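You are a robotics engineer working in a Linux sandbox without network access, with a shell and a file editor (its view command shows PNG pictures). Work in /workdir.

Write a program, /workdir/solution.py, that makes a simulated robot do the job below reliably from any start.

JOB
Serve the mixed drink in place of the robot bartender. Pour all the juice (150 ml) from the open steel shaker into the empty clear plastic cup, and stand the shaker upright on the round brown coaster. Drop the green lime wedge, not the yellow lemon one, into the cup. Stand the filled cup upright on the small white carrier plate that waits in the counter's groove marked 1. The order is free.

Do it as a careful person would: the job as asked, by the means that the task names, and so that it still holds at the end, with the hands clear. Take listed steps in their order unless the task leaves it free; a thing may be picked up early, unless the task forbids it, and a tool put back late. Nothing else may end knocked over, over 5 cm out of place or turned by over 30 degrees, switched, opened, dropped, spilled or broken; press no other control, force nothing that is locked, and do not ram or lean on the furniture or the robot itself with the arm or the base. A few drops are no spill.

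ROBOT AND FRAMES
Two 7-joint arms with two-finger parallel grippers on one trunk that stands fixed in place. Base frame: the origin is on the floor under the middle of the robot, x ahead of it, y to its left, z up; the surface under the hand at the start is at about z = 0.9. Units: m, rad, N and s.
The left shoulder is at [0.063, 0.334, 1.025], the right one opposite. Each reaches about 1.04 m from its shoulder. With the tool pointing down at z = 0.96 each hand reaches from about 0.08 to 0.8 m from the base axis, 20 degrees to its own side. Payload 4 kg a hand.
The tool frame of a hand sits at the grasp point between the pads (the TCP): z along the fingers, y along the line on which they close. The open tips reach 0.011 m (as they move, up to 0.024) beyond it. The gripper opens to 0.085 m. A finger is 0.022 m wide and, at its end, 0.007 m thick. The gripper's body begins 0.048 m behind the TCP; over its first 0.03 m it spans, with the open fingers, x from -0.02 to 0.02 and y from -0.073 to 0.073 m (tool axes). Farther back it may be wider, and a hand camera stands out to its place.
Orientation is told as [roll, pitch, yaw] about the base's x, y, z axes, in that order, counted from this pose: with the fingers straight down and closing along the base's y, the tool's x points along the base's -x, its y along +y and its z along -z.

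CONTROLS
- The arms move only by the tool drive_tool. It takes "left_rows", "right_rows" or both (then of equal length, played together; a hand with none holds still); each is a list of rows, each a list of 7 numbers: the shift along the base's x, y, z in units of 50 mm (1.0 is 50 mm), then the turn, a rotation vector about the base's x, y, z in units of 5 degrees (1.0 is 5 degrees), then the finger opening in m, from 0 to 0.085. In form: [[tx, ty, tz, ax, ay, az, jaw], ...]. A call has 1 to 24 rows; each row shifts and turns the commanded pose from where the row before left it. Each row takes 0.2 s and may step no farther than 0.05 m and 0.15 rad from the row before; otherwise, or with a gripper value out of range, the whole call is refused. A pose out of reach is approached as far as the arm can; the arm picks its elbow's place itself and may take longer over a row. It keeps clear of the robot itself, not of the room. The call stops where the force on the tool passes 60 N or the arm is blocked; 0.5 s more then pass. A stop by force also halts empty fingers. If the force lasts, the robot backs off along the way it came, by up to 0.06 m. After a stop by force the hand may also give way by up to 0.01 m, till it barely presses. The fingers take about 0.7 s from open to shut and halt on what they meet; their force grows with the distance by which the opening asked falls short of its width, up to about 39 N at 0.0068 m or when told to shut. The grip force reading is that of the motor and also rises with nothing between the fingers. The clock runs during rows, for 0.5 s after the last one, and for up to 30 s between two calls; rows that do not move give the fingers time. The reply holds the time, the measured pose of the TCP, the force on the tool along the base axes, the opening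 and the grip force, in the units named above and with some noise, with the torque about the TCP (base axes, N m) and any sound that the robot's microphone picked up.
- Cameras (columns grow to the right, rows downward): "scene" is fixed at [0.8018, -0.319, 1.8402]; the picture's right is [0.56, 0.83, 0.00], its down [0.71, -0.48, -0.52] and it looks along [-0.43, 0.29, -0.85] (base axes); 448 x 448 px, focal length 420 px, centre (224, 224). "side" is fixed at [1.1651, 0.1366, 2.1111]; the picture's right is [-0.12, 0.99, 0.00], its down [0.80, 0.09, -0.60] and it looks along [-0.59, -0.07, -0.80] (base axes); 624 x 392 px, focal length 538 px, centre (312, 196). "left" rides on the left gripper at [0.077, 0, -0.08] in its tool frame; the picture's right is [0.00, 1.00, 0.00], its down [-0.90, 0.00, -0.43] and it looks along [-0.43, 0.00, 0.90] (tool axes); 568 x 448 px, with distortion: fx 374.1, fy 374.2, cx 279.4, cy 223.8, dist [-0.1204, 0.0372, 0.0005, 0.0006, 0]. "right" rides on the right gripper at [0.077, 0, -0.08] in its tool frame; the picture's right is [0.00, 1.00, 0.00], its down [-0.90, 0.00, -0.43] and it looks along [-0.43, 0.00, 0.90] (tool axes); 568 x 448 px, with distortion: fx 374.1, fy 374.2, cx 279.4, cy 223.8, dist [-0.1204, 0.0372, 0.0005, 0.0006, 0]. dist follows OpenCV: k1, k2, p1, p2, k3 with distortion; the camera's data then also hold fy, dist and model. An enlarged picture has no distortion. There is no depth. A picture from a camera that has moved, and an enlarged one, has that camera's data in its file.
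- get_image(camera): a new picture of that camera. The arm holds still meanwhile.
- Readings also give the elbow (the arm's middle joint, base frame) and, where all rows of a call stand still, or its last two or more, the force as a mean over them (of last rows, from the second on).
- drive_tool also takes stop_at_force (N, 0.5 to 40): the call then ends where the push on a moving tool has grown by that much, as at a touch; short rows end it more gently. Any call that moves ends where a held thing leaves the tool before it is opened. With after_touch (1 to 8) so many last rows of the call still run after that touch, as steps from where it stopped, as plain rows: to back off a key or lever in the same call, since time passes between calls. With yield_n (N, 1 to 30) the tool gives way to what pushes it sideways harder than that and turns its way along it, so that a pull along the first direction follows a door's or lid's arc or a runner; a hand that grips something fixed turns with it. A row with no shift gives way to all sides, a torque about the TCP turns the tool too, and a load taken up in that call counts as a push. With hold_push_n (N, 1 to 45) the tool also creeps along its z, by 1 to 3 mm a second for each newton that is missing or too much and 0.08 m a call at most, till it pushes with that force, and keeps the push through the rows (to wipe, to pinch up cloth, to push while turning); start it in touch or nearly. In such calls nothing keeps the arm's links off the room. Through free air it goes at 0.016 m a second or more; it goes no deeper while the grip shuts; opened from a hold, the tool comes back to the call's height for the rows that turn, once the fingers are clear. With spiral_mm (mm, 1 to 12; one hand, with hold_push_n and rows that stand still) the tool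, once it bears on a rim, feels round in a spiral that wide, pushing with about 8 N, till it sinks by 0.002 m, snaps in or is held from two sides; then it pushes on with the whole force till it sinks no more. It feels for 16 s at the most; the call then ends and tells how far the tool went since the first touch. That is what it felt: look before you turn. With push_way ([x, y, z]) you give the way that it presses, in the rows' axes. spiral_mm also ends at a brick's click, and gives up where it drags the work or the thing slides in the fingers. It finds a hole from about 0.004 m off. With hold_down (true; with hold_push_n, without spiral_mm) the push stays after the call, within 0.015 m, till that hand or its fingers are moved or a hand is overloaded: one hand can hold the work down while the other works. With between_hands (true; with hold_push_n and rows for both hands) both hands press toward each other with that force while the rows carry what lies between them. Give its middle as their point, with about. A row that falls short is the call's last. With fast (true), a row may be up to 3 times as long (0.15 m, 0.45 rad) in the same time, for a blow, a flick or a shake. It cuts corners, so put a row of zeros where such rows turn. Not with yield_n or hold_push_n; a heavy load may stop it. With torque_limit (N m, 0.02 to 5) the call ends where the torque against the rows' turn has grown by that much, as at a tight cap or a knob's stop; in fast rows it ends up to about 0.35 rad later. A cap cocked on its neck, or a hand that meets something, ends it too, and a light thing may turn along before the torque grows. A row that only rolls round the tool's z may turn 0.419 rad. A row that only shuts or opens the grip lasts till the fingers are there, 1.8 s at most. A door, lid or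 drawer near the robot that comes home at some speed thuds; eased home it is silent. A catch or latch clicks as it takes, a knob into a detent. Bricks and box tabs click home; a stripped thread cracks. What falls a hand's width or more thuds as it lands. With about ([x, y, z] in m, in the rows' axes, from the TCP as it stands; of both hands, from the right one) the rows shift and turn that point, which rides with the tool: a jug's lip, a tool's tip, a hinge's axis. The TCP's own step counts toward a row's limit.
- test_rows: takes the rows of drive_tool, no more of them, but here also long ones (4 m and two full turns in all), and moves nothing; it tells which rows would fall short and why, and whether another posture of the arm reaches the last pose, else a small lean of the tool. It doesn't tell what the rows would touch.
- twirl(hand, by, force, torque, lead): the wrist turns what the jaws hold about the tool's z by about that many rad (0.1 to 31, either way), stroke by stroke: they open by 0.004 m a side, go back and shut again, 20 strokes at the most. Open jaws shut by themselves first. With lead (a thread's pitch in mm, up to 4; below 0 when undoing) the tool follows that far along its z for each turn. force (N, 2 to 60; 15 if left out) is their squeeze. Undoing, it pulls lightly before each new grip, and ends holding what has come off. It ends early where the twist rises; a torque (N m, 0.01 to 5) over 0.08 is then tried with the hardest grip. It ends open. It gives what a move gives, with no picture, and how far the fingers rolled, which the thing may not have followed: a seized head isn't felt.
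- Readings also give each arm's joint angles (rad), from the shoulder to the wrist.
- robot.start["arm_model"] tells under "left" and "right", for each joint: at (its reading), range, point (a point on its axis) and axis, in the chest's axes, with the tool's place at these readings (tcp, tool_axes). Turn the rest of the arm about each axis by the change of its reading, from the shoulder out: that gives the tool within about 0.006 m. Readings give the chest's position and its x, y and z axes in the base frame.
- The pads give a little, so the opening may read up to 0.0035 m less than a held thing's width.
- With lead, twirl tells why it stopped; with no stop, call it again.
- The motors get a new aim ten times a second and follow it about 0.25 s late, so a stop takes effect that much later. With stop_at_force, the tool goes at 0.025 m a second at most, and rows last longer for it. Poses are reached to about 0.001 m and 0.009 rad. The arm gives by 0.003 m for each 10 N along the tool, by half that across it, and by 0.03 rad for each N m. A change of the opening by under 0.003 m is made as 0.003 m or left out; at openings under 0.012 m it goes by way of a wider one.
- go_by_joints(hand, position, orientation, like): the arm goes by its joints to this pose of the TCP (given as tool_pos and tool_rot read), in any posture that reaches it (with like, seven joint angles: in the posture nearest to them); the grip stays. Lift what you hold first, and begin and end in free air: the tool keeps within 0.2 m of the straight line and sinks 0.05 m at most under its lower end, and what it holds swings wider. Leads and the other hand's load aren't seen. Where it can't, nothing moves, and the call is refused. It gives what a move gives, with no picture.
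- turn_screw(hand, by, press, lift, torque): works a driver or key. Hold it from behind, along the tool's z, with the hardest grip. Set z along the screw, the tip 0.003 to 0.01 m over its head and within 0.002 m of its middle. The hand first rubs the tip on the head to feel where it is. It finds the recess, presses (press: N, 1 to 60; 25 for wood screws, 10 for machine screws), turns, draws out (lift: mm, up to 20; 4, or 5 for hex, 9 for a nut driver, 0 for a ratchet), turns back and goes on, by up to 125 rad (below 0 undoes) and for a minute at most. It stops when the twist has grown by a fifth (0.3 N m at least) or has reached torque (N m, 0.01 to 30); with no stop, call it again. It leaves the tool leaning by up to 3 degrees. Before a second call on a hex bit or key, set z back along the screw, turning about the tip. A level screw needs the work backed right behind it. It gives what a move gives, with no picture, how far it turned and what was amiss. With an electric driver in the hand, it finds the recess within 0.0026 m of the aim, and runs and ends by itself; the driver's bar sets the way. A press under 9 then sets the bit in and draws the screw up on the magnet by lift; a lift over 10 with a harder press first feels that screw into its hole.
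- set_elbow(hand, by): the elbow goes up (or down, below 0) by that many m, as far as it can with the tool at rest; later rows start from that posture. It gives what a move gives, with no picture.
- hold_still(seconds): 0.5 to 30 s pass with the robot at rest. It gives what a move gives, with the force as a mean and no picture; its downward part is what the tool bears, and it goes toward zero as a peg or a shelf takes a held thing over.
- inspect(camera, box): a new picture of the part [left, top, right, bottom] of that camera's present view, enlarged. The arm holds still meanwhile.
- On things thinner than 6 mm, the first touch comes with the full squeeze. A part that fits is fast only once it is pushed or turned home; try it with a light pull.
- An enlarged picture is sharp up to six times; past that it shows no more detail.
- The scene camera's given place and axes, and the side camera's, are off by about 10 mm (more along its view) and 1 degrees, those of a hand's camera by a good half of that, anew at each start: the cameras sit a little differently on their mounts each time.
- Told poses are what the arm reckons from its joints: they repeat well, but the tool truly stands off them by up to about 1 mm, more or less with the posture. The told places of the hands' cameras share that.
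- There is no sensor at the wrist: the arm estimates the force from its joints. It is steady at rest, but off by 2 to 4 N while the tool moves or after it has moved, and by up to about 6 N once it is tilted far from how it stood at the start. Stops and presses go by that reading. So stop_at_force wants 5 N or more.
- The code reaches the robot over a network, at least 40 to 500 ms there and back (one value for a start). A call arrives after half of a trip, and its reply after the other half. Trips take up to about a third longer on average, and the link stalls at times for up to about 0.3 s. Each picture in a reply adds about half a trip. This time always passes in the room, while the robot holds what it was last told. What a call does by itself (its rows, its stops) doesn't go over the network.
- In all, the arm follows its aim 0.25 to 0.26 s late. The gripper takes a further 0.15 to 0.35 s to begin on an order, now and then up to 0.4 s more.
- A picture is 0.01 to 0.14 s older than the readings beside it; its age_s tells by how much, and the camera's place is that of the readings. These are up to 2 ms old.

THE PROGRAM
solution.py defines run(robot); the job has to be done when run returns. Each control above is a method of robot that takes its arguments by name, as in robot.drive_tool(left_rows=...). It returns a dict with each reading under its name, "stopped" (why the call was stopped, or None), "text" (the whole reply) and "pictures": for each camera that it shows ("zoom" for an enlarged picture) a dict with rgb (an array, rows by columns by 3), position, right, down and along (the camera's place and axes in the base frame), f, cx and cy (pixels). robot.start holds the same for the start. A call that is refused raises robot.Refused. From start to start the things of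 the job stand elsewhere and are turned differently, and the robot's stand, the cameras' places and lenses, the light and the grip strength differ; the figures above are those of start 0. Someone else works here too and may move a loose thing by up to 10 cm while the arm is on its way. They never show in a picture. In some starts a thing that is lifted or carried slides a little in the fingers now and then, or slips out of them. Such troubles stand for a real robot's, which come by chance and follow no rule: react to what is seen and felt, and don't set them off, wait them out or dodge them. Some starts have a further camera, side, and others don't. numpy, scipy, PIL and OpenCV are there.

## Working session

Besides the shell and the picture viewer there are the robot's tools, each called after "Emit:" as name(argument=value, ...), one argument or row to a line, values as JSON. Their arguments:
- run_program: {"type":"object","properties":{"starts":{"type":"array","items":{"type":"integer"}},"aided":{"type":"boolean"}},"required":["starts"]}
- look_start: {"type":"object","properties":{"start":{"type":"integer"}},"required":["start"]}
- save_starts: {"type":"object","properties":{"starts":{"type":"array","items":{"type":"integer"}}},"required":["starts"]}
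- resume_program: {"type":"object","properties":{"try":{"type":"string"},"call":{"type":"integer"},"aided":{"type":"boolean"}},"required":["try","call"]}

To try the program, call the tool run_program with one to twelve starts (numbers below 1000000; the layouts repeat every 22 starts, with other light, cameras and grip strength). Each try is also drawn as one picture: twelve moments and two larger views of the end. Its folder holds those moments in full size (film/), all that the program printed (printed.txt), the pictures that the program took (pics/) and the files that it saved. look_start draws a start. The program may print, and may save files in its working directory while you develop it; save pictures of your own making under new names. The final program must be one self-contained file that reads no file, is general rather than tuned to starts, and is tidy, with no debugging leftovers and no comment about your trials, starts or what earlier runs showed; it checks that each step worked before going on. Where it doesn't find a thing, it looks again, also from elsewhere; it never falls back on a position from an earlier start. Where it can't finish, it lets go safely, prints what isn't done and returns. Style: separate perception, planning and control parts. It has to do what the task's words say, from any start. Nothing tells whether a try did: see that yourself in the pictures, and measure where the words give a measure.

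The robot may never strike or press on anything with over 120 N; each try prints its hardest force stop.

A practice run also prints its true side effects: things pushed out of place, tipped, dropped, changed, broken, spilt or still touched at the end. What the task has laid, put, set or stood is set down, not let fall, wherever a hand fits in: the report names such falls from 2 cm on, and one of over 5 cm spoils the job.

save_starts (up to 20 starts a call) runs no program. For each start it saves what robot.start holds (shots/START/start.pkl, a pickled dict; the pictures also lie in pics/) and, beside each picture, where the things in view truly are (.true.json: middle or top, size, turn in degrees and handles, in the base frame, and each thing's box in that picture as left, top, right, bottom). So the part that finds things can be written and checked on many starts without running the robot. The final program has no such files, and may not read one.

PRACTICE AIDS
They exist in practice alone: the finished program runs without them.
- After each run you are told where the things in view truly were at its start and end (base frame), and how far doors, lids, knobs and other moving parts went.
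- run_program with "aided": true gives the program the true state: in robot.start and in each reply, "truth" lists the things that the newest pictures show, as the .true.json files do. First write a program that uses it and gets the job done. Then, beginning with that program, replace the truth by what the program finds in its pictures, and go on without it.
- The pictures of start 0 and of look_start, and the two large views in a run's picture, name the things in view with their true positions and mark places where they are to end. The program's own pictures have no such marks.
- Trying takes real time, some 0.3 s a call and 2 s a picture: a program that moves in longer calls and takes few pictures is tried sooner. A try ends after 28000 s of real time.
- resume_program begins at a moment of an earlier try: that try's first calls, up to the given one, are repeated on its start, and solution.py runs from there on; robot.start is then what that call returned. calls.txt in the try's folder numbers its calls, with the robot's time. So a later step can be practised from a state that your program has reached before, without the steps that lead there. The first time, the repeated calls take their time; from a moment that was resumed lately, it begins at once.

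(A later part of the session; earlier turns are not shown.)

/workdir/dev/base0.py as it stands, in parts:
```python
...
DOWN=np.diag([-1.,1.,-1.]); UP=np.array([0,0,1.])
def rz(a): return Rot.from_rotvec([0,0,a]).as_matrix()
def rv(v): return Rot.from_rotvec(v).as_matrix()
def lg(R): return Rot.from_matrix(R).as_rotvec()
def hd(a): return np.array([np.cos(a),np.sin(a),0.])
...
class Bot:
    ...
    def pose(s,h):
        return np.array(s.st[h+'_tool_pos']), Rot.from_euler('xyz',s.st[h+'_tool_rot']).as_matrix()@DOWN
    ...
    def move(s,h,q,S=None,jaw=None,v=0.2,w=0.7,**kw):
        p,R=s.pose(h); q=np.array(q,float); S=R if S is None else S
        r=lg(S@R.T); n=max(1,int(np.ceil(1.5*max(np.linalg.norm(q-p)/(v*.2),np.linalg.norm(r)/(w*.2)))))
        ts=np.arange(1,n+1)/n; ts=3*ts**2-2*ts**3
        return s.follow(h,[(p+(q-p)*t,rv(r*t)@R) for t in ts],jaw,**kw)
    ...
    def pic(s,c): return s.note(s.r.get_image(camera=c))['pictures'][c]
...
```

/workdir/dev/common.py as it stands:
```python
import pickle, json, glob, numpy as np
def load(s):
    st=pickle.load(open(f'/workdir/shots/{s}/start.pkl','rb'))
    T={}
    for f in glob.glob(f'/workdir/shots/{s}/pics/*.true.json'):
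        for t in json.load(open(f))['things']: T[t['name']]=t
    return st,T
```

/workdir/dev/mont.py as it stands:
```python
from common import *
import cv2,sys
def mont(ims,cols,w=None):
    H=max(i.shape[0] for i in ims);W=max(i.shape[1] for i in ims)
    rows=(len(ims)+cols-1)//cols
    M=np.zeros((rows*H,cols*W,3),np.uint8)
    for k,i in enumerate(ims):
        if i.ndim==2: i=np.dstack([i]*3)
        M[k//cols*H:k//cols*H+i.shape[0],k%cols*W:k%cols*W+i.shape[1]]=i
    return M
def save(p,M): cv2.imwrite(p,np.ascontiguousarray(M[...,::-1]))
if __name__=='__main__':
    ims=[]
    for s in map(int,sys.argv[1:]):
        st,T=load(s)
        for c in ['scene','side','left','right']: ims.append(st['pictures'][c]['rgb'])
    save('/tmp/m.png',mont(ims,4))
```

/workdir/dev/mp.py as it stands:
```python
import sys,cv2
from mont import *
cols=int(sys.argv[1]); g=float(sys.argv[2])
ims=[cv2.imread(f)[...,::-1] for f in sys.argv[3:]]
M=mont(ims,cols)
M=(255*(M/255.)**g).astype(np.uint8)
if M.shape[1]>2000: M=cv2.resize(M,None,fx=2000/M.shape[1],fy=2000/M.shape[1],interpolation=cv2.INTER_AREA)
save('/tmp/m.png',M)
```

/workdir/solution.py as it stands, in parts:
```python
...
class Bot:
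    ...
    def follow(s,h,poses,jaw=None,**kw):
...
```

View /tmp/m.png

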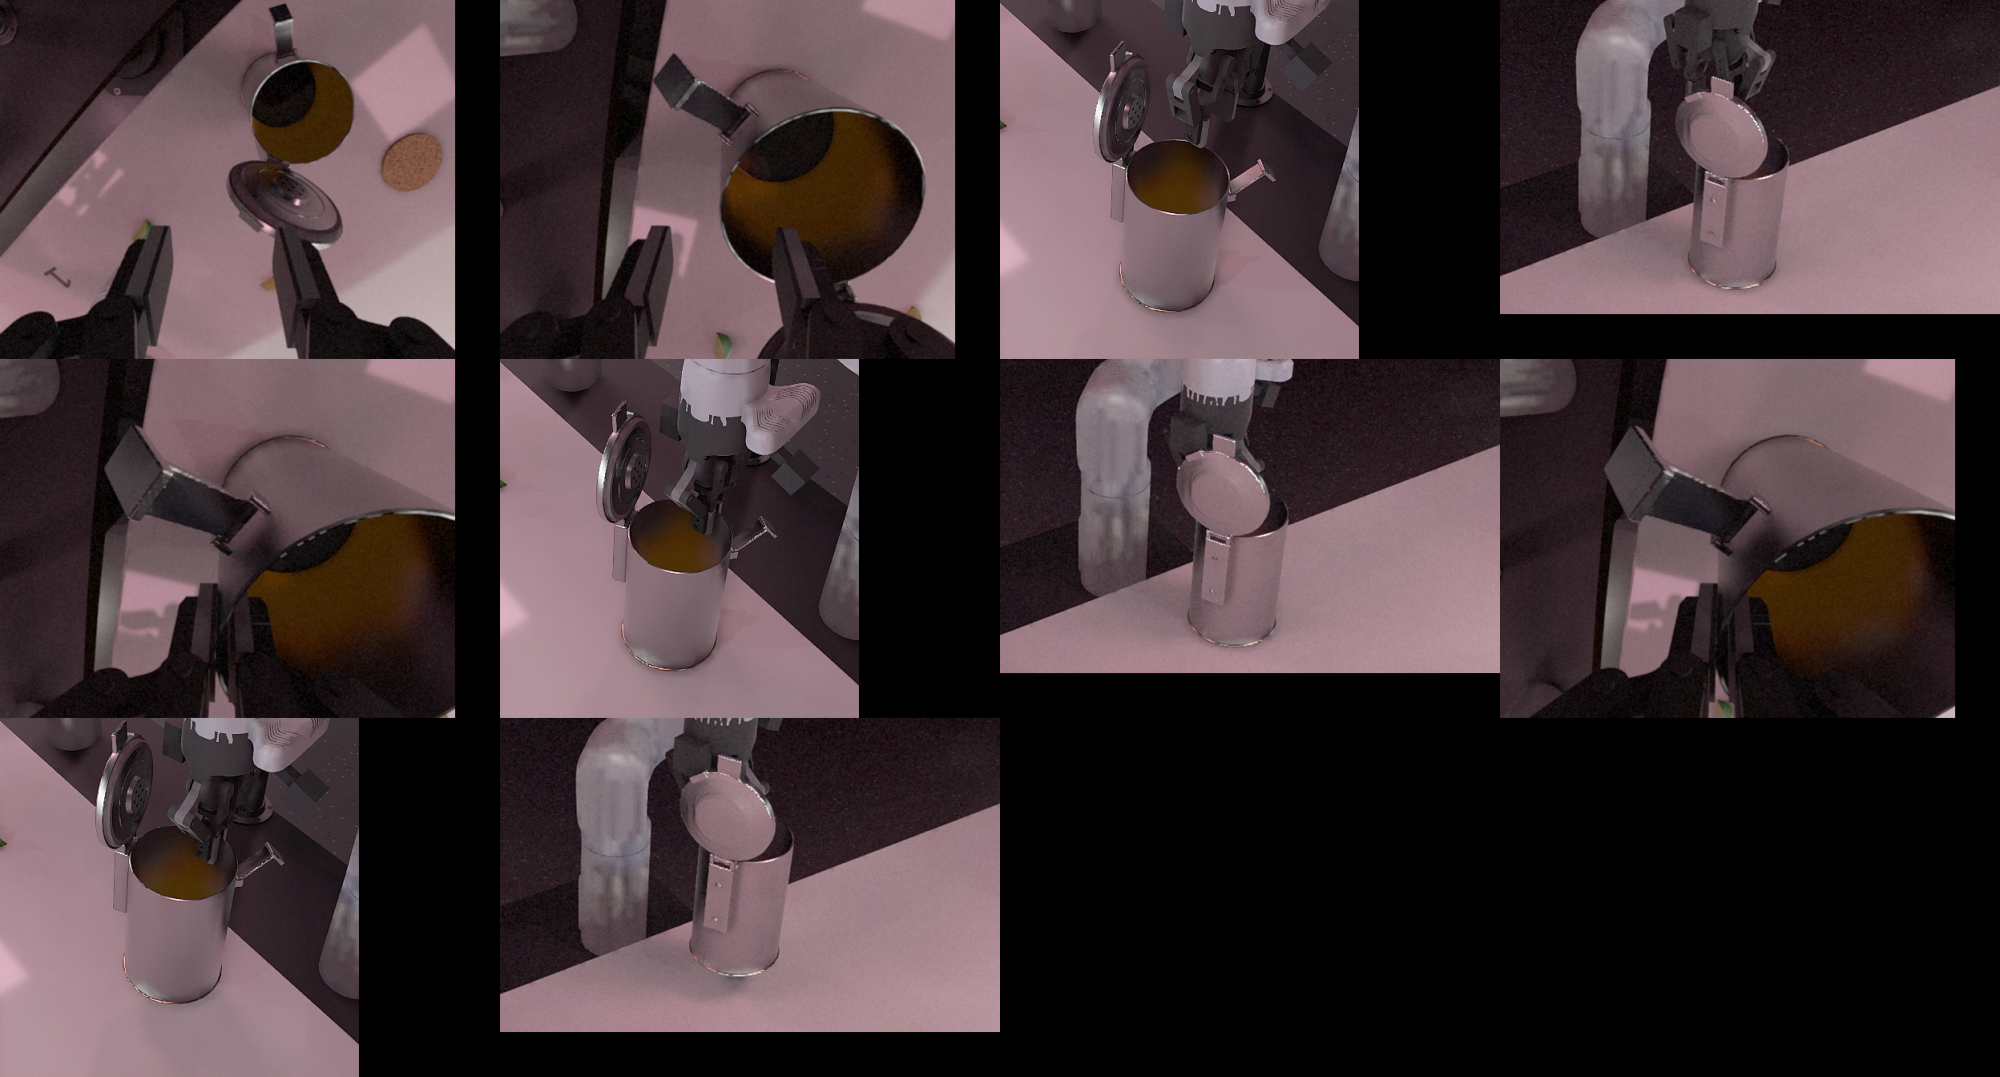

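```bash
cd /workdir/dev; cat > kin0.py <<'E'
def rod(a,t):
    K=np.array([[0,-a[2],a[1]],[a[2],0,-a[0]],[-a[1],a[0],0]]); return np.eye(3)+np.sin(t)*K+(1-np.cos(t))*K@K
class Kin:
    def __init__(s,m,chest):
        s.at=np.array(m['at']); s.lo,s.hi=np.array(m['range']).T; s.P=np.array(m['point'])+chest; s.A=np.array(m['axis']); s.A/=np.linalg.norm(s.A,axis=1)[:,None]
        s.tcp=np.array(m['tcp'])+chest; s.R=Rot.from_matrix(np.array(m['tool_axes']).T).as_matrix()
    def fk(s,q):
        R=np.eye(3); t=np.zeros(3); P=[];A=[]
        for i in range(7):
            p=R@s.P[i]+t; P.append(p); A.append(R@s.A[i]); R=R@rod(s.A[i],q[i]-s.at[i]); t=p-R@s.P[i]
        return R@s.tcp+t,R@s.R,np.array(P),np.array(A)
    def ik(s,q,p,R,n=8):
        q=np.array(q,float)
        for _ in range(n):
            a,B,P,A=s.fk(q); e=np.r_[p-a,0.3*lg(R@B.T)]
            if np.linalg.norm(e)<1e-4: break
            J=np.vstack([np.cross(A,a-P).T,0.3*A.T]); q+=J.T@np.linalg.solve(J@J.T+1e-4*np.eye(6),e)
        return q,np.linalg.norm(e)
E
cat > e2.py <<'E'
def run(robot):
    b=Bot(robot); log=[]
    rng=np.random.default_rng(0)
    def mv(h,p,R):
        a=b.pose(h); q=b.st[h+'_joint angles']; b.move(h,p,R); log.append((h,a,q,(np.array(p),R),b.pose(h),b.st[h+'_joint angles'],b.st[h+'_elbow']))
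    mv('right',[0.35,-0.2,1.25],rz(1.5)@DOWN)
    mv('right',[0.3,-0.5,1.25],rz(3)@DOWN); b.pic('right')
    mv('right',[0.55,-0.3,1.15],rz(3)@DOWN); b.pic('right')
    mv('right',[0.4,-0.1,1.15],rz(4.5)@DOWN); b.pic('right')
    mv('right',[0.4,-0.1,1.15],rz(4.5)@DOWN)
    mv('right',[0.4,-0.3,1.25],rz(3.14)@DOWN)
    mv('right',[0.6,-0.35,1.25],rv([0,-1.8,0])@rz(3.14)@DOWN); b.pic('right')
    mv('right',[0.55,-0.55,1.25],rz(-1)@rv([0,-1.8,0])@rz(3.14)@DOWN); b.pic('right'); b.pic('scene'); b.pic('side')
    mv('right',[0.3,-0.5,1.25],rz(3)@DOWN)
    mv('left',[0.35,0.15,1.26],rz(1.5)@DOWN)
    mv('left',[0.5,0.3,1.26],rz(3.14)@DOWN); b.pic('left')
    mv('left',[0.6,0.3,1.3],rv([0,-1.8,0])@rz(3.14)@DOWN); b.pic('left')
    mv('left',[0.6,0.3,1.45],rv([0,-2.6,0])@rz(3.14)@DOWN); b.pic('left')
    mv('left',[0.55,0.5,1.3],rz(1)@rv([0,-1.8,0])@rz(3.14)@DOWN); b.pic('left')
    mv('left',[0.5,0.3,1.26],rz(3.14)@DOWN)
    mv('left',[0.5,0.0,1.26],rz(2)@DOWN)
    o=robot.go_by_joints(hand='left',position=[0.4,0.4,1.26],orientation=[0,0,-1.5],like=[0,0.2,0,1.2,0,1.8,-2.2]); print(o['text'])
    pickle.dump((robot.start['arm_model'],log),open('log.pkl','wb'))
E
cat base0.py kin0.py e2.py > ../solution.py
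```

```text
(no output)
```

Emit:
run_program(
  starts=[2],
  aided=true,
)

```text
start 2: the program ran to its end; ended at 81 s after 29 calls; force stops 0; side effects: none; picture: runs/005_start2/film.png
truly, at the start (base frame, m): left steel shaker middle [0.373, 0.29, 0.982], turned -154.0 degrees; clear plastic cup middle [0.45, -0.125, 0.947], turned -90.0 degrees; coaster middle [0.603, 0.388, 0.903], turned -10.0 degrees; lime wedge middle [0.405, -0.029, 0.91], turned -78.0 degrees; first lane plate top [0.511, -0.27, 0.886], turned -90.0 degrees; left steel shaker lid middle [0.397, 0.239, 1.115], turned to 95.0 degrees (shut 0.0, open 105.0); left steel shaker clip middle [0.303, 0.328, 1.039], turned to 50.0 degrees (shut 0.0, open 50.0); first lane carrier middle [0.529, -0.272, 0.885], slid to 0.9 (shut 0.0, open 0.9); lemon wedge middle [0.65, 0.075, 0.912], turned -90.0 degrees
truly, at the end (base frame, m): left steel shaker middle [0.373, 0.29, 0.982], turned -154.0 degrees; clear plastic cup middle [0.45, -0.125, 0.947], turned -90.0 degrees; coaster middle [0.603, 0.388, 0.903], turned -10.0 degrees; lime wedge middle [0.405, -0.029, 0.91], turned -78.0 degrees; first lane plate top [0.511, -0.27, 0.886], turned -90.0 degrees; left steel shaker lid middle [0.398, 0.237, 1.115], turned to 96.9 degrees (shut 0.0, open 105.0); left steel shaker clip middle [0.303, 0.328, 1.039], turned to 50.0 degrees (shut 0.0, open 50.0)
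truly, parts that move: left steel shaker lid turns from 0 (shut) to 105 (open) degrees: 95 at the start, 95 to 96.9 on the way, 96.9 at the end; left steel shaker clip turns from 0 (shut) to 50 (open) degrees: 50 at the start, 50 to 50 on the way, 50 at the end; first lane carrier slides from 0 (shut) to 900 (open) mm: 900 at the start, 900 to 900 on the way, 900 at the end
F [0.9, -0.4, -0.8] [0.0, 0.23, -0.03] w 0.0851 0.1 q [-0.319, 0.147, -0.515, 1.059, 0.075, 1.951, -0.168] []
right t 25.5 err [-1.9  0.3 -0.6] [-0.3598 -0.1461  0.0392] F [-1.4, 0.5, -3.1] [-0.09, 0.0, -0.09] w 0.0851 0.0 q [0.714, 0.201, 0.942, 2.426, 0.183, -1.248, -0.264] []
right t 28.6 err [0.4 0.2 0.1] [ 0.373  -0.1047 -0.2975] F [-1.7, 1.0, -6.3] [-0.71, -0.06, -0.02] w 0.0851 0.0 q [0.902, 0.48, 1.086, 2.164, -1.098, -1.051, 0.372] []
right t 34.3 err [ 1.1 -0.3  0.2] [ 0.4947 -0.1852  0.2297] F [1.1, -0.6, 1.2] [0.13, 0.35, 0.07] w 0.0851 0.0 q [1.29, -0.419, 1.169, 1.22, -2.714, -2.049, 3.058] []
left t 38.4 err [-0.2 -0.2 -0.5] [0. 0. 0.] F [-0.1, -0.1, -0.9] [-0.03, -0.03, -0.05] w 0.0851 0.0 q [0.635, 0.126, 0.105, 1.031, -0.014, 1.986, 1.105] []
left t 42.4 err [-19.8 -17.9   1.2] [ -0.3422  -1.0606 -11.8047] F [-0.6, -0.9, 0.7] [0.15, -0.16, -0.19] w 0.0851 0.0 q [0.178, 0.339, 0.14, 0.74, -0.059, 2.049, 0.134] []
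left t 47.4 err [-0.1 -0.5  0.9] [-0.0695  0.3096  0.2917] F [3.5, -0.5, 1.2] [-0.19, 0.15, -0.02] w 0.0851 0.1 q [-0.496, 0.049, -0.639, 2.279, -0.166, -0.983, 0.154] []
left t 50.0 err [ 0.1  0.1 -1.2] [ 0.2772 -0.09    0.1284] F [3.2, -2.6, 0.7] [-0.46, -0.24, 0.32] w 0.0851 0.1 q [-0.333, 0.471, -0.552, 1.963, 0.129, -1.834, 0.307] []
left t 53.6 err [ 0.7 -0.4  0.5] [-0.0788 -0.0796  0.0109] F [3.3, -2.1, 2.1] [-0.46, 0.18, 0.48] w 0.0851 0.0 q [-0.319, 0.318, -0.71, 2.023, -1.103, -1.684, 0.899] []
left t 59.0 err [ 0.3  3.7 -0.7] [ 0.6965 -2.0022  0.7101] F [2.0, 0.1, 0.5] [-0.02, 0.19, -0.14] w 0.0851 0.2 q [0.003, 0.386, -0.145, 0.679, -3.061, -2.047, 3.033] []
left t 60.4 err [ -1.7 252.7  -3.2] [-0.6417 -1.9907 55.124 ] F [0.6, 0.2, 0.7] [0.04, 0.11, 0.0] w 0.0851 0.1 q [0.037, 0.408, -0.332, 0.668, -2.976, -2.049, 3.058] []
time_s: 80.9
left_tool_pos: [0.4002, 0.3998, 1.2599]
left_tool_rot: [-0.002, -0.002, -1.503]
left_force: [0.8, 0.0, -0.2]
left_moment: [-0.01, 0.09, -0.13]
left_width: 0.0851
left_gripper_force: 0.0
left_joint angles: [-0.506, 0.168, -0.403, 0.995, 0.07, 1.995, -1.503]
left_elbow: [0.1159, 0.368, 1.4399]
right_tool_pos: [0.301, -0.5004, 1.2503]
right_tool_rot: [-0.007, 0.002, 3.002]
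right_force: [0.5, -2.0, 1.6]
right_moment: [0.33, 0.2, 0.06]
right_width: 0.0851
right_gripper_force: 0.1
right_joint angles: [1.292, -0.421, 1.166, 1.22, -2.712, -2.051, 3.054]
right_elbow: [0.023, -0.493, 1.4109]
chest position: [0.0002, -0.0001, 1.0248]
chest axes: [[1.0, 0.0, 0.0], [0.0, 1.0, 0.0], [0.0, 0.0, 1.0]]
```

```bash
cd /workdir/dev; python3 mp.py 4 0.6 $(ls ../runs/005_start2/pics/*.png | grep -v 000_); cat base0.py kin0.py > lib0.py; python3 -c "
from lib0 import *
m,log=pickle.load(open('../runs/005_start2/log.pkl','rb'))
K={h:Kin(m[h],np.array([0,0,1.0248])) for h in m}
for h,(p,R),q,(p1,R1),got,q1,el in log:
    r=lg(R1@R.T); x=np.array(q)
    for t in np.linspace(0,1,30): x,e=K[h].ik(x,p+(p1-p)*t,rv(r*t)@R)
    f=K[h].fk(q1)
    print(h,np.round(x,2),np.round(q1,2),np.round((f[0]-got[0])*1000,1),np.round((f[2][3]-el)*1000))
"
```

```text
right [ 0.42  0.06 -0.    1.14  0.    1.94  4.22] [-0.5   0.52 -1.87  1.18  0.56  2.05  3.06] [-0.   0.1  0.3] [-0. -0.  0.]
right [-0.7   1.   -2.97  1.19  0.62  2.89  4.39] [-0.51  0.52 -1.88  1.18  0.56  2.05  3.07] [-0.4 -0.2  0.1] [ 0. -1. -0.]
right [-0.35  1.03 -2.12  0.93  1.38  2.3   5.34] [-0.51  0.54 -1.91  1.2   0.59  2.05  3.06] [-0.2 -0.1  0.1] [ 0.  0. -0.]
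right [ 0.    0.34 -0.9   1.24  0.27  1.68  0.51] [ 0.01  0.34 -0.88  1.23  0.26  1.68  0.53] [0.3 0.2 0.2] [-0. -0.  0.]
right [ 0.01  0.34 -0.88  1.24  0.26  1.68  0.52] [ 0.02  0.34 -0.88  1.24  0.26  1.68  0.52] [-0.   0.2 -0. ] [ 1.  0. -0.]
right [-0.34  0.15 -0.55  1.06  0.08  1.95 -0.17] [-0.32  0.15 -0.52  1.06  0.08  1.95 -0.17] [0.4 0.5 0. ] [ 1. -0. -1.]
right [ 0.74  0.2   0.97  2.42  0.18 -1.24 -0.28] [ 0.71  0.2   0.94  2.43  0.18 -1.25 -0.26] [ 0.2 -0.3  0.1] [0. 0. 0.]
right [ 0.9   0.48  1.08  2.17 -1.09 -1.06  0.37] [ 0.9   0.48  1.09  2.16 -1.1  -1.05  0.37] [ 0.1 -0.2  0.2] [-0. -0.  1.]
right [ 1.55 -0.63  0.95  1.22 -2.5  -2.22  2.72] [ 1.29 -0.42  1.17  1.22 -2.71 -2.05  3.06] [ 0.4 -0.  -0.2] [ 0.  0. -1.]
left [ 0.66  0.13  0.14  1.03 -0.02  1.99  1.11] [ 0.64  0.13  0.1   1.03 -0.01  1.99  1.1 ] [ 0.4  0.1 -0.3] [ 0. -0.  0.]
left [ 0.27  0.42  0.49  0.63 -0.23  2.12  0.07] [ 0.18  0.34  0.14  0.74 -0.06  2.05  0.13] [-0.1  0.1 -0.4] [ 1. -1.  0.]
left [-0.51  0.06 -0.65  2.28 -0.15 -1.    0.15] [-0.5   0.05 -0.64  2.28 -0.17 -0.98  0.15] [-0.1  0.7 -0.6] [ 1. -0.  0.]
left [-0.35  0.47 -0.58  1.96  0.13 -1.83  0.32] [-0.33  0.47 -0.55  1.96  0.13 -1.83  0.31] [-0.3  0.   0.4] [-0.  1.  1.]
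left [-0.31  0.32 -0.7   2.02 -1.11 -1.68  0.9 ] [-0.32  0.32 -0.71  2.02 -1.1  -1.68  0.9 ] [ 0.1 -0.2 -0.5] [-0. -0. -0.]
left [-0.2   0.49 -0.75  0.6  -2.75 -2.14  2.87] [ 0.    0.39 -0.14  0.68 -3.06 -2.05  3.03] [-0.1  0.  -0.3] [1. 0. 0.]
left [ 0.22  0.78 -1.97  0.72 -1.96 -2.3   3.  ] [ 0.04  0.41 -0.33  0.67 -2.98 -2.05  3.06] [-0.1 -0.  -0. ] [ 0. -1.  0.]
```

View /tmp/m.png

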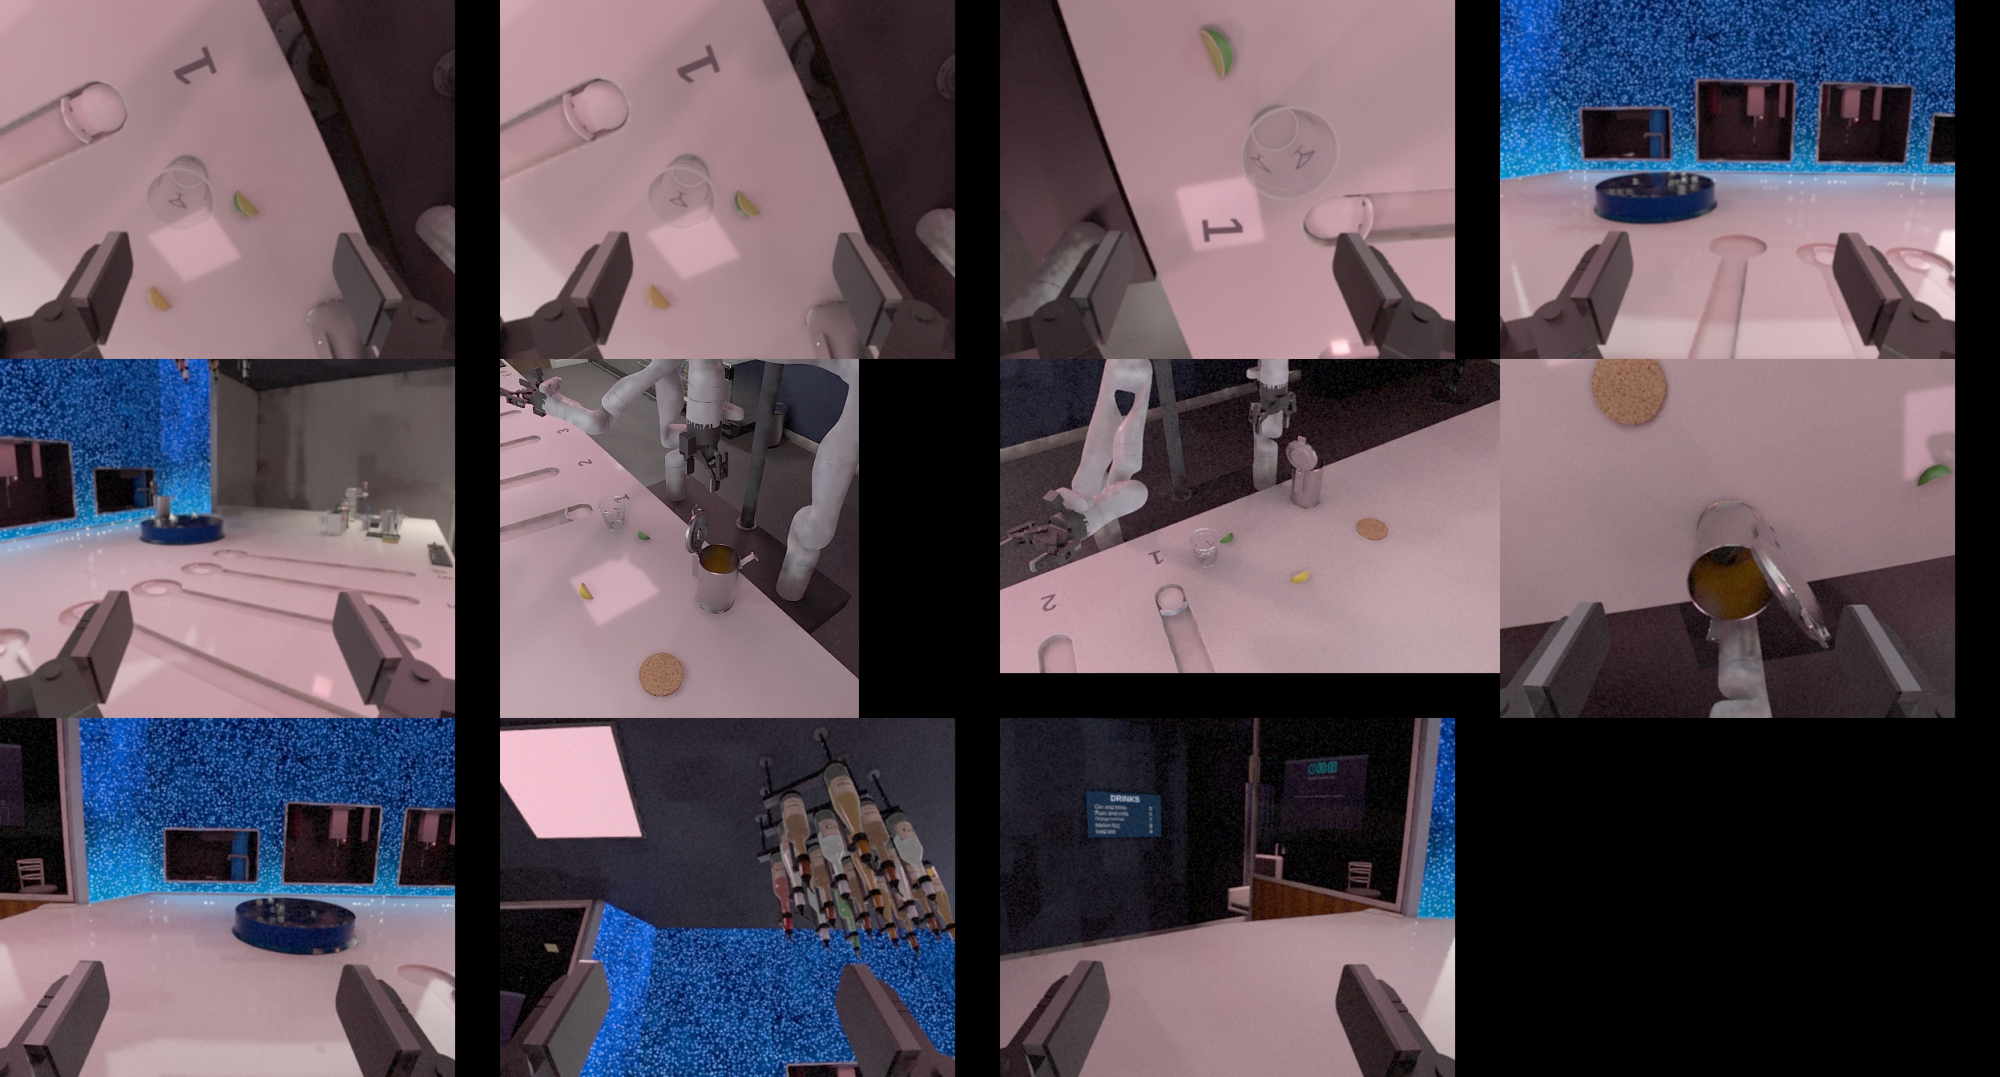

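```bash
cd /workdir/dev; cat > pl0.py <<'E'
def yaw_of(R): return np.arctan2(-R[1,0],-R[0,0])
def wrap(a): return (a+np.pi)%(2*np.pi)-np.pi
def ease(n):
    t=np.arange(1,n+1)/n; return 3*t**2-2*t**3
def sweep(p,y,q,y1,v=0.2,w=0.45):
    n=max(1,int(np.ceil(1.5*max(np.linalg.norm(q-p)/(v*.2),abs(y1-y)/(w*.2)))))
    return [(p+(q-p)*t,rz(y+(y1-y)*t)@DOWN) for t in ease(n)]
def trace(K,q,poses):
    m=9; Q=[]
    for p,R in poses:
        q,e=K.ik(q,p,R); Q.append(q)
        m=min(m,(q-K.lo).min(),(K.hi-q).min(), 9 if e<1e-3 else -1)
    return q,m,np.array(Q)
def pour_pose(cup,lip_t,dir_t,yaw,th):
    R=rz(yaw)@DOWN; d=R@dir_t; R=rv(np.cross(UP,d)*np.radians(th))@R
    s=np.interp(th,[0,60,90,110],[-0.08,-0.016,-0.012,-0.005]); H=np.interp(th,[0,60,75,110],[0.19,0.037,0.025,0.025])
    lip=np.array([cup[0],cup[1],0.993+H])+s*d
    return lip-R@lip_t,R
def shaker_grasp(ax,hinge,phi,theta):
    g=hinge+np.radians(phi); x=g-np.pi/2 if phi>180 else g+np.pi/2
    yaw=wrap(x+np.pi); R=rz(yaw)@DOWN; p=ax+0.049*hd(g); p[2]=1.064-0.017
    d=hd(hinge+np.radians(theta)); lip=ax+0.049*d; lip[2]=1.064
    return p,yaw,R.T@(lip-p),R.T@d
E
cat base0.py kin0.py pl0.py > lib0.py; cat > t1.py <<'E'
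from lib0 import *
from common import load
for s in range(22):
    st,T=load(s); K=Kin(st['arm_model']['left'],np.array(st['chest position']))
    sh=T['left steel shaker']; hinge=np.radians(sh['yaw']+90); ax=np.array(sh['centre'])-0.006*hd(hinge); cup=T['clear plastic cup']['centre']
    p,yaw,lip_t,dir_t=shaker_grasp(ax,hinge,258,105)
    p0=np.array(st['left_tool_pos']); p0[2]=1.23
    for y in (yaw,yaw+2*np.pi):
        top=np.array([p[0],p[1],1.23])
        q,m,Q=trace(K,st['left_joint angles'],(sweep(p0,0,top,y)+sweep(top,y,p,y)+sweep(p,y,p+[0,0,.12],y))[::2])
        if m<0: continue
        out=[]
        for y1 in np.arange(-0.5,6,0.4):
            a,_=pour_pose(cup,lip_t,dir_t,y1,0)
            q2,m2,Q=trace(K,q,sweep(p+[0,0,.12],y,a,y1)[::3]+[pour_pose(cup,lip_t,dir_t,y1,t) for t in range(0,109,6)])
            out.append('%4.1f'%m2 if m2>0 else '   .')
        print('%2d yaw %5.2f m %.2f'%(s,y,m),''.join(out))
E
python3 t1.py
```

```text
 0 yaw  3.23 m 0.16    .   .   .   .   .   .   .   .   .   .   .   .   .   .   .   .   .
 1 yaw  5.17 m 0.07    .   .   .   .   .   . 0.0   .   .   .   .   .   .   .   .   .   .
 2 yaw  4.96 m 0.16    .   .   .   .   .   .   .   .   .   .   .   .   .   .   .   .   .
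 4 yaw  4.12 m 0.02    .   .   .   .   .   .   .   .   .   .   .   .   .   .   .   .   .
 5 yaw -0.30 m 0.08    .   .   .   .   .   .   .   .   .   .   .   .   .   .   .   .   .
 7 yaw  0.26 m 0.16    .   .   .   .   . 0.1   .   .   .   .   .   .   .   .   .   .   .
 8 yaw  0.09 m 0.15    .   .   .   .   . 0.1   .   .   .   .   .   .   .   .   .   .   .
 9 yaw  1.12 m 0.12    .   .   .   .   .   .   .   .   .   .   .   .   . 0.1   .   .   .
10 yaw -0.09 m 0.16    .   .   .   .   .   . 0.1   .   .   .   .   .   .   .   .   .   .
11 yaw  3.18 m 0.16    .   .   .   .   .   .   .   .   .   .   .   .   .   . 0.1   .   .
12 yaw  5.08 m 0.16    .   .   .   . 0.0   .   .   .   .   .   .   .   .   .   .   .   .
13 yaw  1.52 m 0.14    .   .   .   .   . 0.1   .   .   .   .   .   .   .   .   .   .   .
14 yaw  5.48 m 0.01    .   .   .   .   .   . 0.0   .   .   .   .   .   .   .   .   .   .
15 yaw -0.40 m 0.14    .   .   .   .   .   .   .   .   .   .   .   .   .   .   .   .   .
16 yaw  2.15 m 0.16    .   .   .   .   .   .   .   .   .   .   .   .   .   .   .   .   .
17 yaw  1.57 m 0.15    .   .   .   . 0.0   .   .   .   .   .   .   .   .   .   .   .   .
18 yaw  0.12 m 0.08    .   .   .   .   .   .   .   .   .   .   .   .   .   .   .   .   .
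19 yaw  4.21 m 0.08    .   .   .   .   .   . 0.1 0.2   .   .   .   .   .   .   .   .   .
20 yaw  3.09 m 0.11    .   .   .   .   .   .   . 0.1   .   .   .   .   .   .   .   .   .
```

```bash
cd /workdir/dev; cat > t2.py <<'E'
from lib0 import *
from common import load
for s in (0,2,8):
    st,T=load(s); K=Kin(st['arm_model']['left'],np.array(st['chest position']))
    sh=T['left steel shaker']; hinge=np.radians(sh['yaw']+90); ax=np.array(sh['centre'])-0.006*hd(hinge); cup=T['clear plastic cup']['centre']
    p,yaw,lip_t,dir_t=shaker_grasp(ax,hinge,258,105)
    p0=np.array(st['left_tool_pos']); print(cup)
    for y1 in np.arange(-0.3,6,0.5):
        a,_=pour_pose(cup,lip_t,dir_t,y1,0)
        q,m,Q=trace(K,st['left_joint angles'],sweep(p0,0,a,y1))
        q2,m2,Q=trace(K,q,[pour_pose(cup,lip_t,dir_t,y1,t) for t in range(0,103,3)])
        d=rz(y1)@DOWN@dir_t
        print('%.1f tool az %4.0f'%(y1,np.degrees(np.arctan2(-d[1],-d[0]))),np.round(Q[0],1),np.round(Q[-1],1),np.round(abs(Q).max(0),2))
E
python3 t2.py
```

```text
[0.567, 0.005, 0.947]
-0.3 tool az  -80 [ 1.3  1.1  2.3  0.9 -1.5  2.5  3.2] [ 0.6  0.9 -8.7 -1.9  7.2 -4.2 -8. ] [ 1.33  1.13  8.72  1.92  8.32  4.83 10.4 ]
0.2 tool az  -52 [-20.2  -1.6  -3.8 -63.   19.7   3.7 -15. ] [-14.8   5.4   4.1 -41.7  25.5   4.4 -11.3] [20.22  5.65  4.47 62.97 27.75  5.26 14.96]
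0.7 tool az  -23 [  9.9  43.5 -11.8 -20.2  16.3 -24.5 -41. ] [ 15.7  42.7  -4.5 -22.8   3.2 -23.3 -50.1] [17.17 43.47 11.84 26.94 16.29 24.46 50.12]
1.2 tool az    6 [-35.2  -1.9  11.5  63.8 -43.1  27.2 -37.6] [-30.    8.5  -3.7  45.9 -42.6  24.3 -51.6] [37.92  8.47 11.48 69.5  43.44 29.1  52.31]
1.7 tool az   34 [ 4.8 -0.5  5.   2.7  2.8 -1.3 -0.6] [10.  -1.2  2.3  7.6  5.5  4.  -9.5] [10.05  1.16  4.95  7.75  5.76  4.4   9.45]
2.2 tool az   63 [ 0.3  0.9  1.6  0.  -1.5  2.3  0.7] [ 0.9  1.4  2.6 -0.4 -0.9  2.3  0.4] [0.93 1.37 2.59 0.57 1.53 2.27 1.05]
2.7 tool az   92 [ 0.4  0.7  0.5  0.6 -0.3  2.   0.3] [ 0.3  1.4  5.6  0.7 -0.5  3.5  3.6] [1.16 1.76 6.59 1.83 2.25 4.04 4.47]
3.2 tool az  120 [ 0.6  0.4  0.5  1.  -0.2  1.8 -0.3] [-56.2 -23.6  41.1  81.7  16.7 -47.2  -0.6] [ 56.17  23.56  47.36 113.31  19.02  49.14  19.54]
3.7 tool az  149 [ 0.8  0.3  0.4  1.1 -0.1  1.7 -1. ] [ 61.4   0.8 -20.4   9.2   3.2   3.9 -22.5] [62.91  8.8  20.43 12.13 35.13 10.43 22.51]
4.2 tool az  178 [ 1.   0.3  0.4  1.1 -0.1  1.7 -1.7] [ -2.9  -7.7  11.6 -19.3  47.6 -41.4 -46. ] [22.54 16.73 27.4  19.32 47.55 42.83 46.6 ]
4.7 tool az -154 [ 1.1  0.5  0.6  0.8 -0.3  1.9 -2.2] [ 0.1  1.5 -0.3  0.3 -1.2  2.4 -2.5] [1.08 1.72 0.58 1.16 1.92 2.48 3.39]
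5.2 tool az -125 [ 0.8  0.9  1.4 -0.1 -1.4  2.2 -3. ] [ 0.3  1.2  0.7  0.9 -2.1  2.4 -2.3] [0.94 1.21 1.44 0.96 2.14 2.42 3.01]
5.7 tool az  -96 [ 1.1  0.9  1.3  0.5 -1.   2.3 -2.9] [-0.3  2.1  0.6 -1.6 -2.1  1.  -3.5] [1.15 2.05 1.65 1.58 2.13 2.29 3.85]
[0.45, -0.125, 0.947]
-0.3 tool az  -80 [-20.1   7.7 -19.2  69.4  -5.7  11.5  23.3] [-12.9   1.5 -20.4 171.8  32.  -31.9  15.6] [ 52.17  11.24  25.5  171.78  31.99  31.93  53.85]
0.2 tool az  -52 [ 25.7 -24.1 -33.3  50.  -32.5 -11.3  12.4] [ 45.8 -11.1 -86.3  65.2 -50.4 -26.6   6.8] [45.78 24.15 86.85 73.04 50.35 45.54 26.31]
0.7 tool az  -23 [  8.6  14.9 -22.1  71.  -31.6 -15.5  26.3] [ 64.3  19.6 -47.   60.7 -22.9 -45.5  27.4] [64.25 20.84 47.47 75.15 39.62 46.97 35.68]
1.2 tool az    6 [ -5.6 -11.3  12.8  -0.7 -13.    8.7   7.3] [-40.1  -7.5  -7.4   4.7 -19.4 -16.5 -12.5] [40.32 12.48 12.83  6.83 35.46 17.1  12.46]
1.7 tool az   34 [ 0.5  1.   1.2 -0.2 -1.4  2.3  0.7] [ 1.6  1.9  2.6  0.9 -0.7  1.5  1. ] [1.58 1.86 2.57 0.94 1.46 2.34 1.17]
2.2 tool az   63 [ 0.6  0.8  0.3  0.2 -0.3  2.2  0.4] [ 1.1  1.7  0.7 -0.5  1.4  2.4  1.1] [1.5  1.74 1.28 0.88 1.42 2.48 1.09]
2.7 tool az   92 [ 0.8  0.5  0.4  0.9 -0.2  1.8 -0. ] [ 75.3  36.2  -0.8   3.9 -12.4  -1.4 -42.7] [87.8  36.21 15.86 47.04 33.65 16.47 42.68]
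3.2 tool az  120 [ 0.9  0.3  0.3  1.1 -0.1  1.7 -0.7] [16.7 23.6 12.9 37.5 -1.   9.3 32.7] [27.35 23.85 17.62 37.49 15.73 28.87 32.7 ]
3.7 tool az  149 [ 1.1  0.3  0.2  1.1 -0.1  1.7 -1.4] [ 32.1  -5.3  18.7 -42.5  53.2  41.5 -98.8] [ 39.47  20.43  39.7   44.53  55.69  41.54 108.33]
4.2 tool az  178 [ 1.3  0.4  0.3  0.9 -0.1  1.8 -2.1] [ 25.7 -11.1  15.5  -1.  -32.7  -2.4   2.2] [26.59 11.99 18.02  5.58 33.89  4.25  5.5 ]
4.7 tool az -154 [ 1.3  0.7  0.5  0.5 -0.3  2.  -2.6] [ 0.4  1.3 -0.2  0.5 -1.5  2.2 -2.5] [1.27 1.34 0.47 0.71 1.47 2.22 2.61]
5.2 tool az -125 [ 1.6  0.9  1.9  0.8 -1.2  2.2 -2.6] [ 0.8  1.1  0.9  1.4 -2.2  2.4 -2.2] [1.6  1.13 1.89 1.37 2.24 2.43 3.55]
5.7 tool az  -96 [-21.1 -20.4 -25.5 -23.8 -19.    7.1   9.3] [ 10.5 -32.6 -33.3 -23.2 -15.2   8.7  10.3] [21.09 33.   33.34 36.25 19.    8.91 15.5 ]
[0.241, -0.11, 0.947]
-0.3 tool az  -80 [ 1.7  1.1 -1.  -0.9  1.6  2.3  2.8] [ 1.7  1.2 -1.9 -2.7  0.   2.4  4.1] [2.1  1.21 1.88 2.75 1.64 2.39 4.05]
0.2 tool az  -52 [ 1.3  1.  -1.2 -0.3  1.3  2.2  1.9] [ 1.   1.  -1.   2.6  2.6  2.4 -0.5] [1.31 0.97 1.73 2.57 2.58 2.35 1.9 ]
0.7 tool az  -23 [ 1.   1.  -0.2 -0.1  0.2  2.3  1.5] [ 1.9  0.7  0.1  2.2  1.7  1.7 -0.8] [1.91 1.01 0.25 2.16 1.73 2.27 1.46]
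1.2 tool az    6 [ 0.9  0.8  0.   0.3 -0.   2.1  1.1] [ 2.1  0.9  0.4  1.7  1.3  1.7 -0.4] [2.06 0.89 0.44 1.66 1.26 2.06 1.05]
1.7 tool az   34 [ 0.9  0.5  0.1  0.9 -0.   1.8  0.7] [ 1.8  1.1  0.4  1.1  1.1  2.  -0. ] [1.83 1.09 0.41 1.19 1.1  2.04 0.66]
2.2 tool az   63 [ 0.9  0.2  0.1  1.2 -0.   1.7  0.1] [1.6 1.4 0.4 0.4 1.3 2.5 0.4] [1.55 1.36 0.41 1.21 1.26 2.49 0.43]
2.7 tool az   92 [ 0.9  0.  -0.1  1.4  0.   1.7 -0.5] [ 1.1  1.5 -0.8 -0.1  3.2  3.2  1.3] [1.33 1.6  1.21 1.43 3.16 3.19 2.04]
3.2 tool az  120 [ 0.9 -0.  -0.3  1.5 -0.   1.7 -1.2] [ 1.1  1.6 -1.1 -0.  -0.9  2.8 -3.2] [1.28 1.65 1.84 1.49 1.67 3.08 4.63]
3.7 tool az  149 [ 1.1  0.1 -0.3  1.4  0.   1.7 -2. ] [ 0.9  1.4 -0.5  0.3 -1.3  2.7 -2.9] [1.15 1.45 0.48 1.41 1.35 2.7  2.86]
4.2 tool az  178 [ 1.5  0.2 -0.1  1.2  0.   1.7 -2.6] [ 0.6  1.1 -0.2  1.  -1.1  2.3 -2.1] [1.47 1.12 0.22 1.24 1.11 2.32 2.63]
4.7 tool az -154 [ 1.6  0.5  0.2  0.9 -0.1  1.8 -3. ] [ 0.6  0.9 -0.   1.6 -1.3  2.1 -1.8] [1.65 0.88 0.23 1.58 1.28 2.06 3.02]
5.2 tool az -125 [ 1.5  0.8  0.5  0.3 -0.4  2.1 -3.4] [ 0.6  0.7  0.2  2.1 -1.6  1.9 -1.4] [1.56 0.78 0.45 2.09 1.57 2.09 3.44]
5.7 tool az  -96 [ 0.9  0.9  1.3 -0.8 -1.9  2.2 -4.5] [ 1.4  1.   1.2  2.6 -2.3  2.5 -1.7] [2.06 0.98 1.95 2.57 2.3  2.53 4.49]
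```

```bash
cd /workdir/dev; cat > e3.py <<'E'
def look_pose(c,target):
    al=np.array(target)-c; al/=np.linalg.norm(al); r=np.cross(al,UP); r/=np.linalg.norm(r); d=np.cross(al,r)
    C=np.column_stack([r,d,al]); Ct=np.array([[0,1,0],[-.902,0,-.4318],[-.4318,0,.902]]).T
    R=C@Ct.T; return c-R@np.array([.077,0,-.08]),R
def run(robot):
    b=Bot(robot); log=[]
    p,R=b.pose('right'); b.follow('right',sweep(p,0,np.array([0.35,-0.35,1.2]),-1.57,w=0.7))
    b.move('left',[0.4,0.3,1.15],jaw=0.035)
    p,R=look_pose(np.array([0.4,-0.15,1.25]),[0.4,0.3,1.22]); b.move('right',p,R)
    for y in (0,1.5708,3.1416,4.712):
        b.move('left',[0.4,0.3,1.15],rz(y)@DOWN); log.append((b.pose('left'),b.pic('right')))
    pickle.dump(log,open('log.pkl','wb'))
E
cat lib0.py e3.py > ../solution.py
```

```text
(no output)
```

Emit:
run_program(
  starts=[8],
  aided=true,
)

```text
start 8: the program ran to its end; ended at 28 s after 11 calls; force stops 0; side effects: none; picture: runs/006_start8/film.png
truly, at the start (base frame, m): left steel shaker middle [0.218, 0.055, 0.982], turned -73.0 degrees; clear plastic cup middle [0.241, -0.11, 0.947], turned -12.0 degrees; coaster middle [0.449, 0.215, 0.903], turned 12.0 degrees; lime wedge middle [0.347, -0.027, 0.91], turned -153.0 degrees; first lane plate top [0.411, -0.319, 0.886], turned -90.0 degrees; left steel shaker lid middle [0.272, 0.071, 1.115], turned to 95.0 degrees (shut 0.0, open 105.0); left steel shaker clip middle [0.17, -0.009, 1.039], turned to 50.0 degrees (shut 0.0, open 50.0); lemon wedge middle [0.409, 0.1, 0.912], turned -90.0 degrees; first lane carrier middle [0.429, -0.322, 0.885], slid to 0.9 (shut 0.0, open 0.9)
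truly, at the end (base frame, m): left steel shaker middle [0.218, 0.055, 0.982], turned -73.0 degrees; clear plastic cup middle [0.241, -0.11, 0.947], turned -12.0 degrees; coaster middle [0.449, 0.215, 0.903], turned 12.0 degrees; lime wedge middle [0.347, -0.027, 0.91], turned -153.0 degrees; first lane plate top [0.411, -0.319, 0.886], turned -90.0 degrees; left steel shaker lid middle [0.272, 0.071, 1.115], turned to 95.0 degrees (shut 0.0, open 105.0); left steel shaker clip middle [0.17, -0.009, 1.039], turned to 50.0 degrees (shut 0.0, open 50.0); lemon wedge middle [0.409, 0.1, 0.912], turned -90.0 degrees; first lane carrier middle [0.429, -0.322, 0.885], slid to 0.9 (shut 0.0, open 0.9)
truly, parts that move: left steel shaker lid turns from 0 (shut) to 105 (open) degrees: 95 at the start, 95 to 95 on the way, 95 at the end; left steel shaker clip turns from 0 (shut) to 50 (open) degrees: 50 at the start, 50 to 50 on the way, 50 at the end; first lane carrier slides from 0 (shut) to 900 (open) mm: 900 at the start, 900 to 900 on the way, 900 at the end
right t 4.2 err [-0.8 -0.3 -0.5] [ 0.1147  0.401  -0.1142] F [0.5, -1.1, -1.0] [0.01, 0.18, 0.01] w 0.0851 0.1 q [1.15, -0.143, 1.044, 1.429, 0.124, 1.789, 1.485] []
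left t 6.7 err [0.1 0.5 0.5] [0. 0. 0.] F [-1.3, -0.6, 0.8] [0.2, -0.32, 0.04] w 0.0352 0.1 q [0.164, 0.063, 0.089, 1.459, -0.005, 1.62, 3.067] []
right t 11.9 err [ 0.     -0.253  -0.0556] [-0.1783 -0.0332 -0.2473] F [2.5, -3.4, -6.7] [0.53, -0.09, 0.11] w 0.0851 0.0 q [2.258, -1.143, 1.735, 2.231, -1.431, 0.815, 2.745] []
left t 13.0 err [0.  0.1 0.4] [ 0.1146 -0.0001 -0.1146] F [-0.5, -0.1, 0.3] [0.06, -0.15, -0.1] w 0.0352 0.0 q [0.166, 0.063, 0.087, 1.461, -0.003, 1.62, 3.065] []
left t 18.0 err [ 0.2 -0.3 -0.6] [-0.229  -0.2293  0.0692] F [0.2, -1.2, 0.4] [0.21, -0.09, -0.03] w 0.0352 0.1 q [0.206, 0.059, 0.134, 1.466, -0.01, 1.614, 1.497] []
left t 22.9 err [0.2 0.1 0.7] [0.1141 0.2867 0.2051] F [0.4, -0.1, 1.9] [0.08, -0.02, -0.06] w 0.0352 0.0 q [0.251, 0.065, 0.183, 1.457, -0.01, 1.627, -0.073] []
left t 27.7 err [-0.2  0.  -0.5] [ 0.1138 -0.2868 -0.2761] F [0.1, -0.9, 1.2] [0.12, 0.0, 0.02] w 0.0352 0.0 q [0.298, 0.056, 0.23, 1.471, -0.012, 1.611, -1.635] []
```

```bash
cd /workdir/dev; cat > t3.py <<'E'
from lib0 import *
from mont import *
log=pickle.load(open('../runs/006_start8/log.pkl','rb'))
def pr(p,X):
    C=np.array([p['right'],p['down'],p['along']]); K=np.array([[p['f'],0,p['cx']],[0,p['fy'],p['cy']],[0,0,1]])
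    return cv2.projectPoints((X-p['position'])@C.T,np.zeros(3),np.zeros(3),K,p['dist'])[0][:,0]
ims=[]
for (t,R),p in log:
    Y,Z=np.meshgrid(np.arange(0.125,-0.125,-0.0005),np.arange(0.32,-0.04,-0.0005))
    X=np.stack([np.full_like(Y,t[0]),t[1]+Y,t[2]+Z],-1)
    uv=pr(p,X.reshape(-1,3)).reshape(*Y.shape,2).astype(np.float32)
    im=cv2.remap(p['rgb'],uv[...,0],uv[...,1],cv2.INTER_CUBIC); im=(255*(im/255.)**0.5).astype(np.uint8)
    im[40::100,::4]=(0,255,0); im[::4,50::100]=(0,255,0); ims.append(im)
save('/tmp/m.png',mont(ims,4))
E
python3 t3.py
```

```text
(no output)
```

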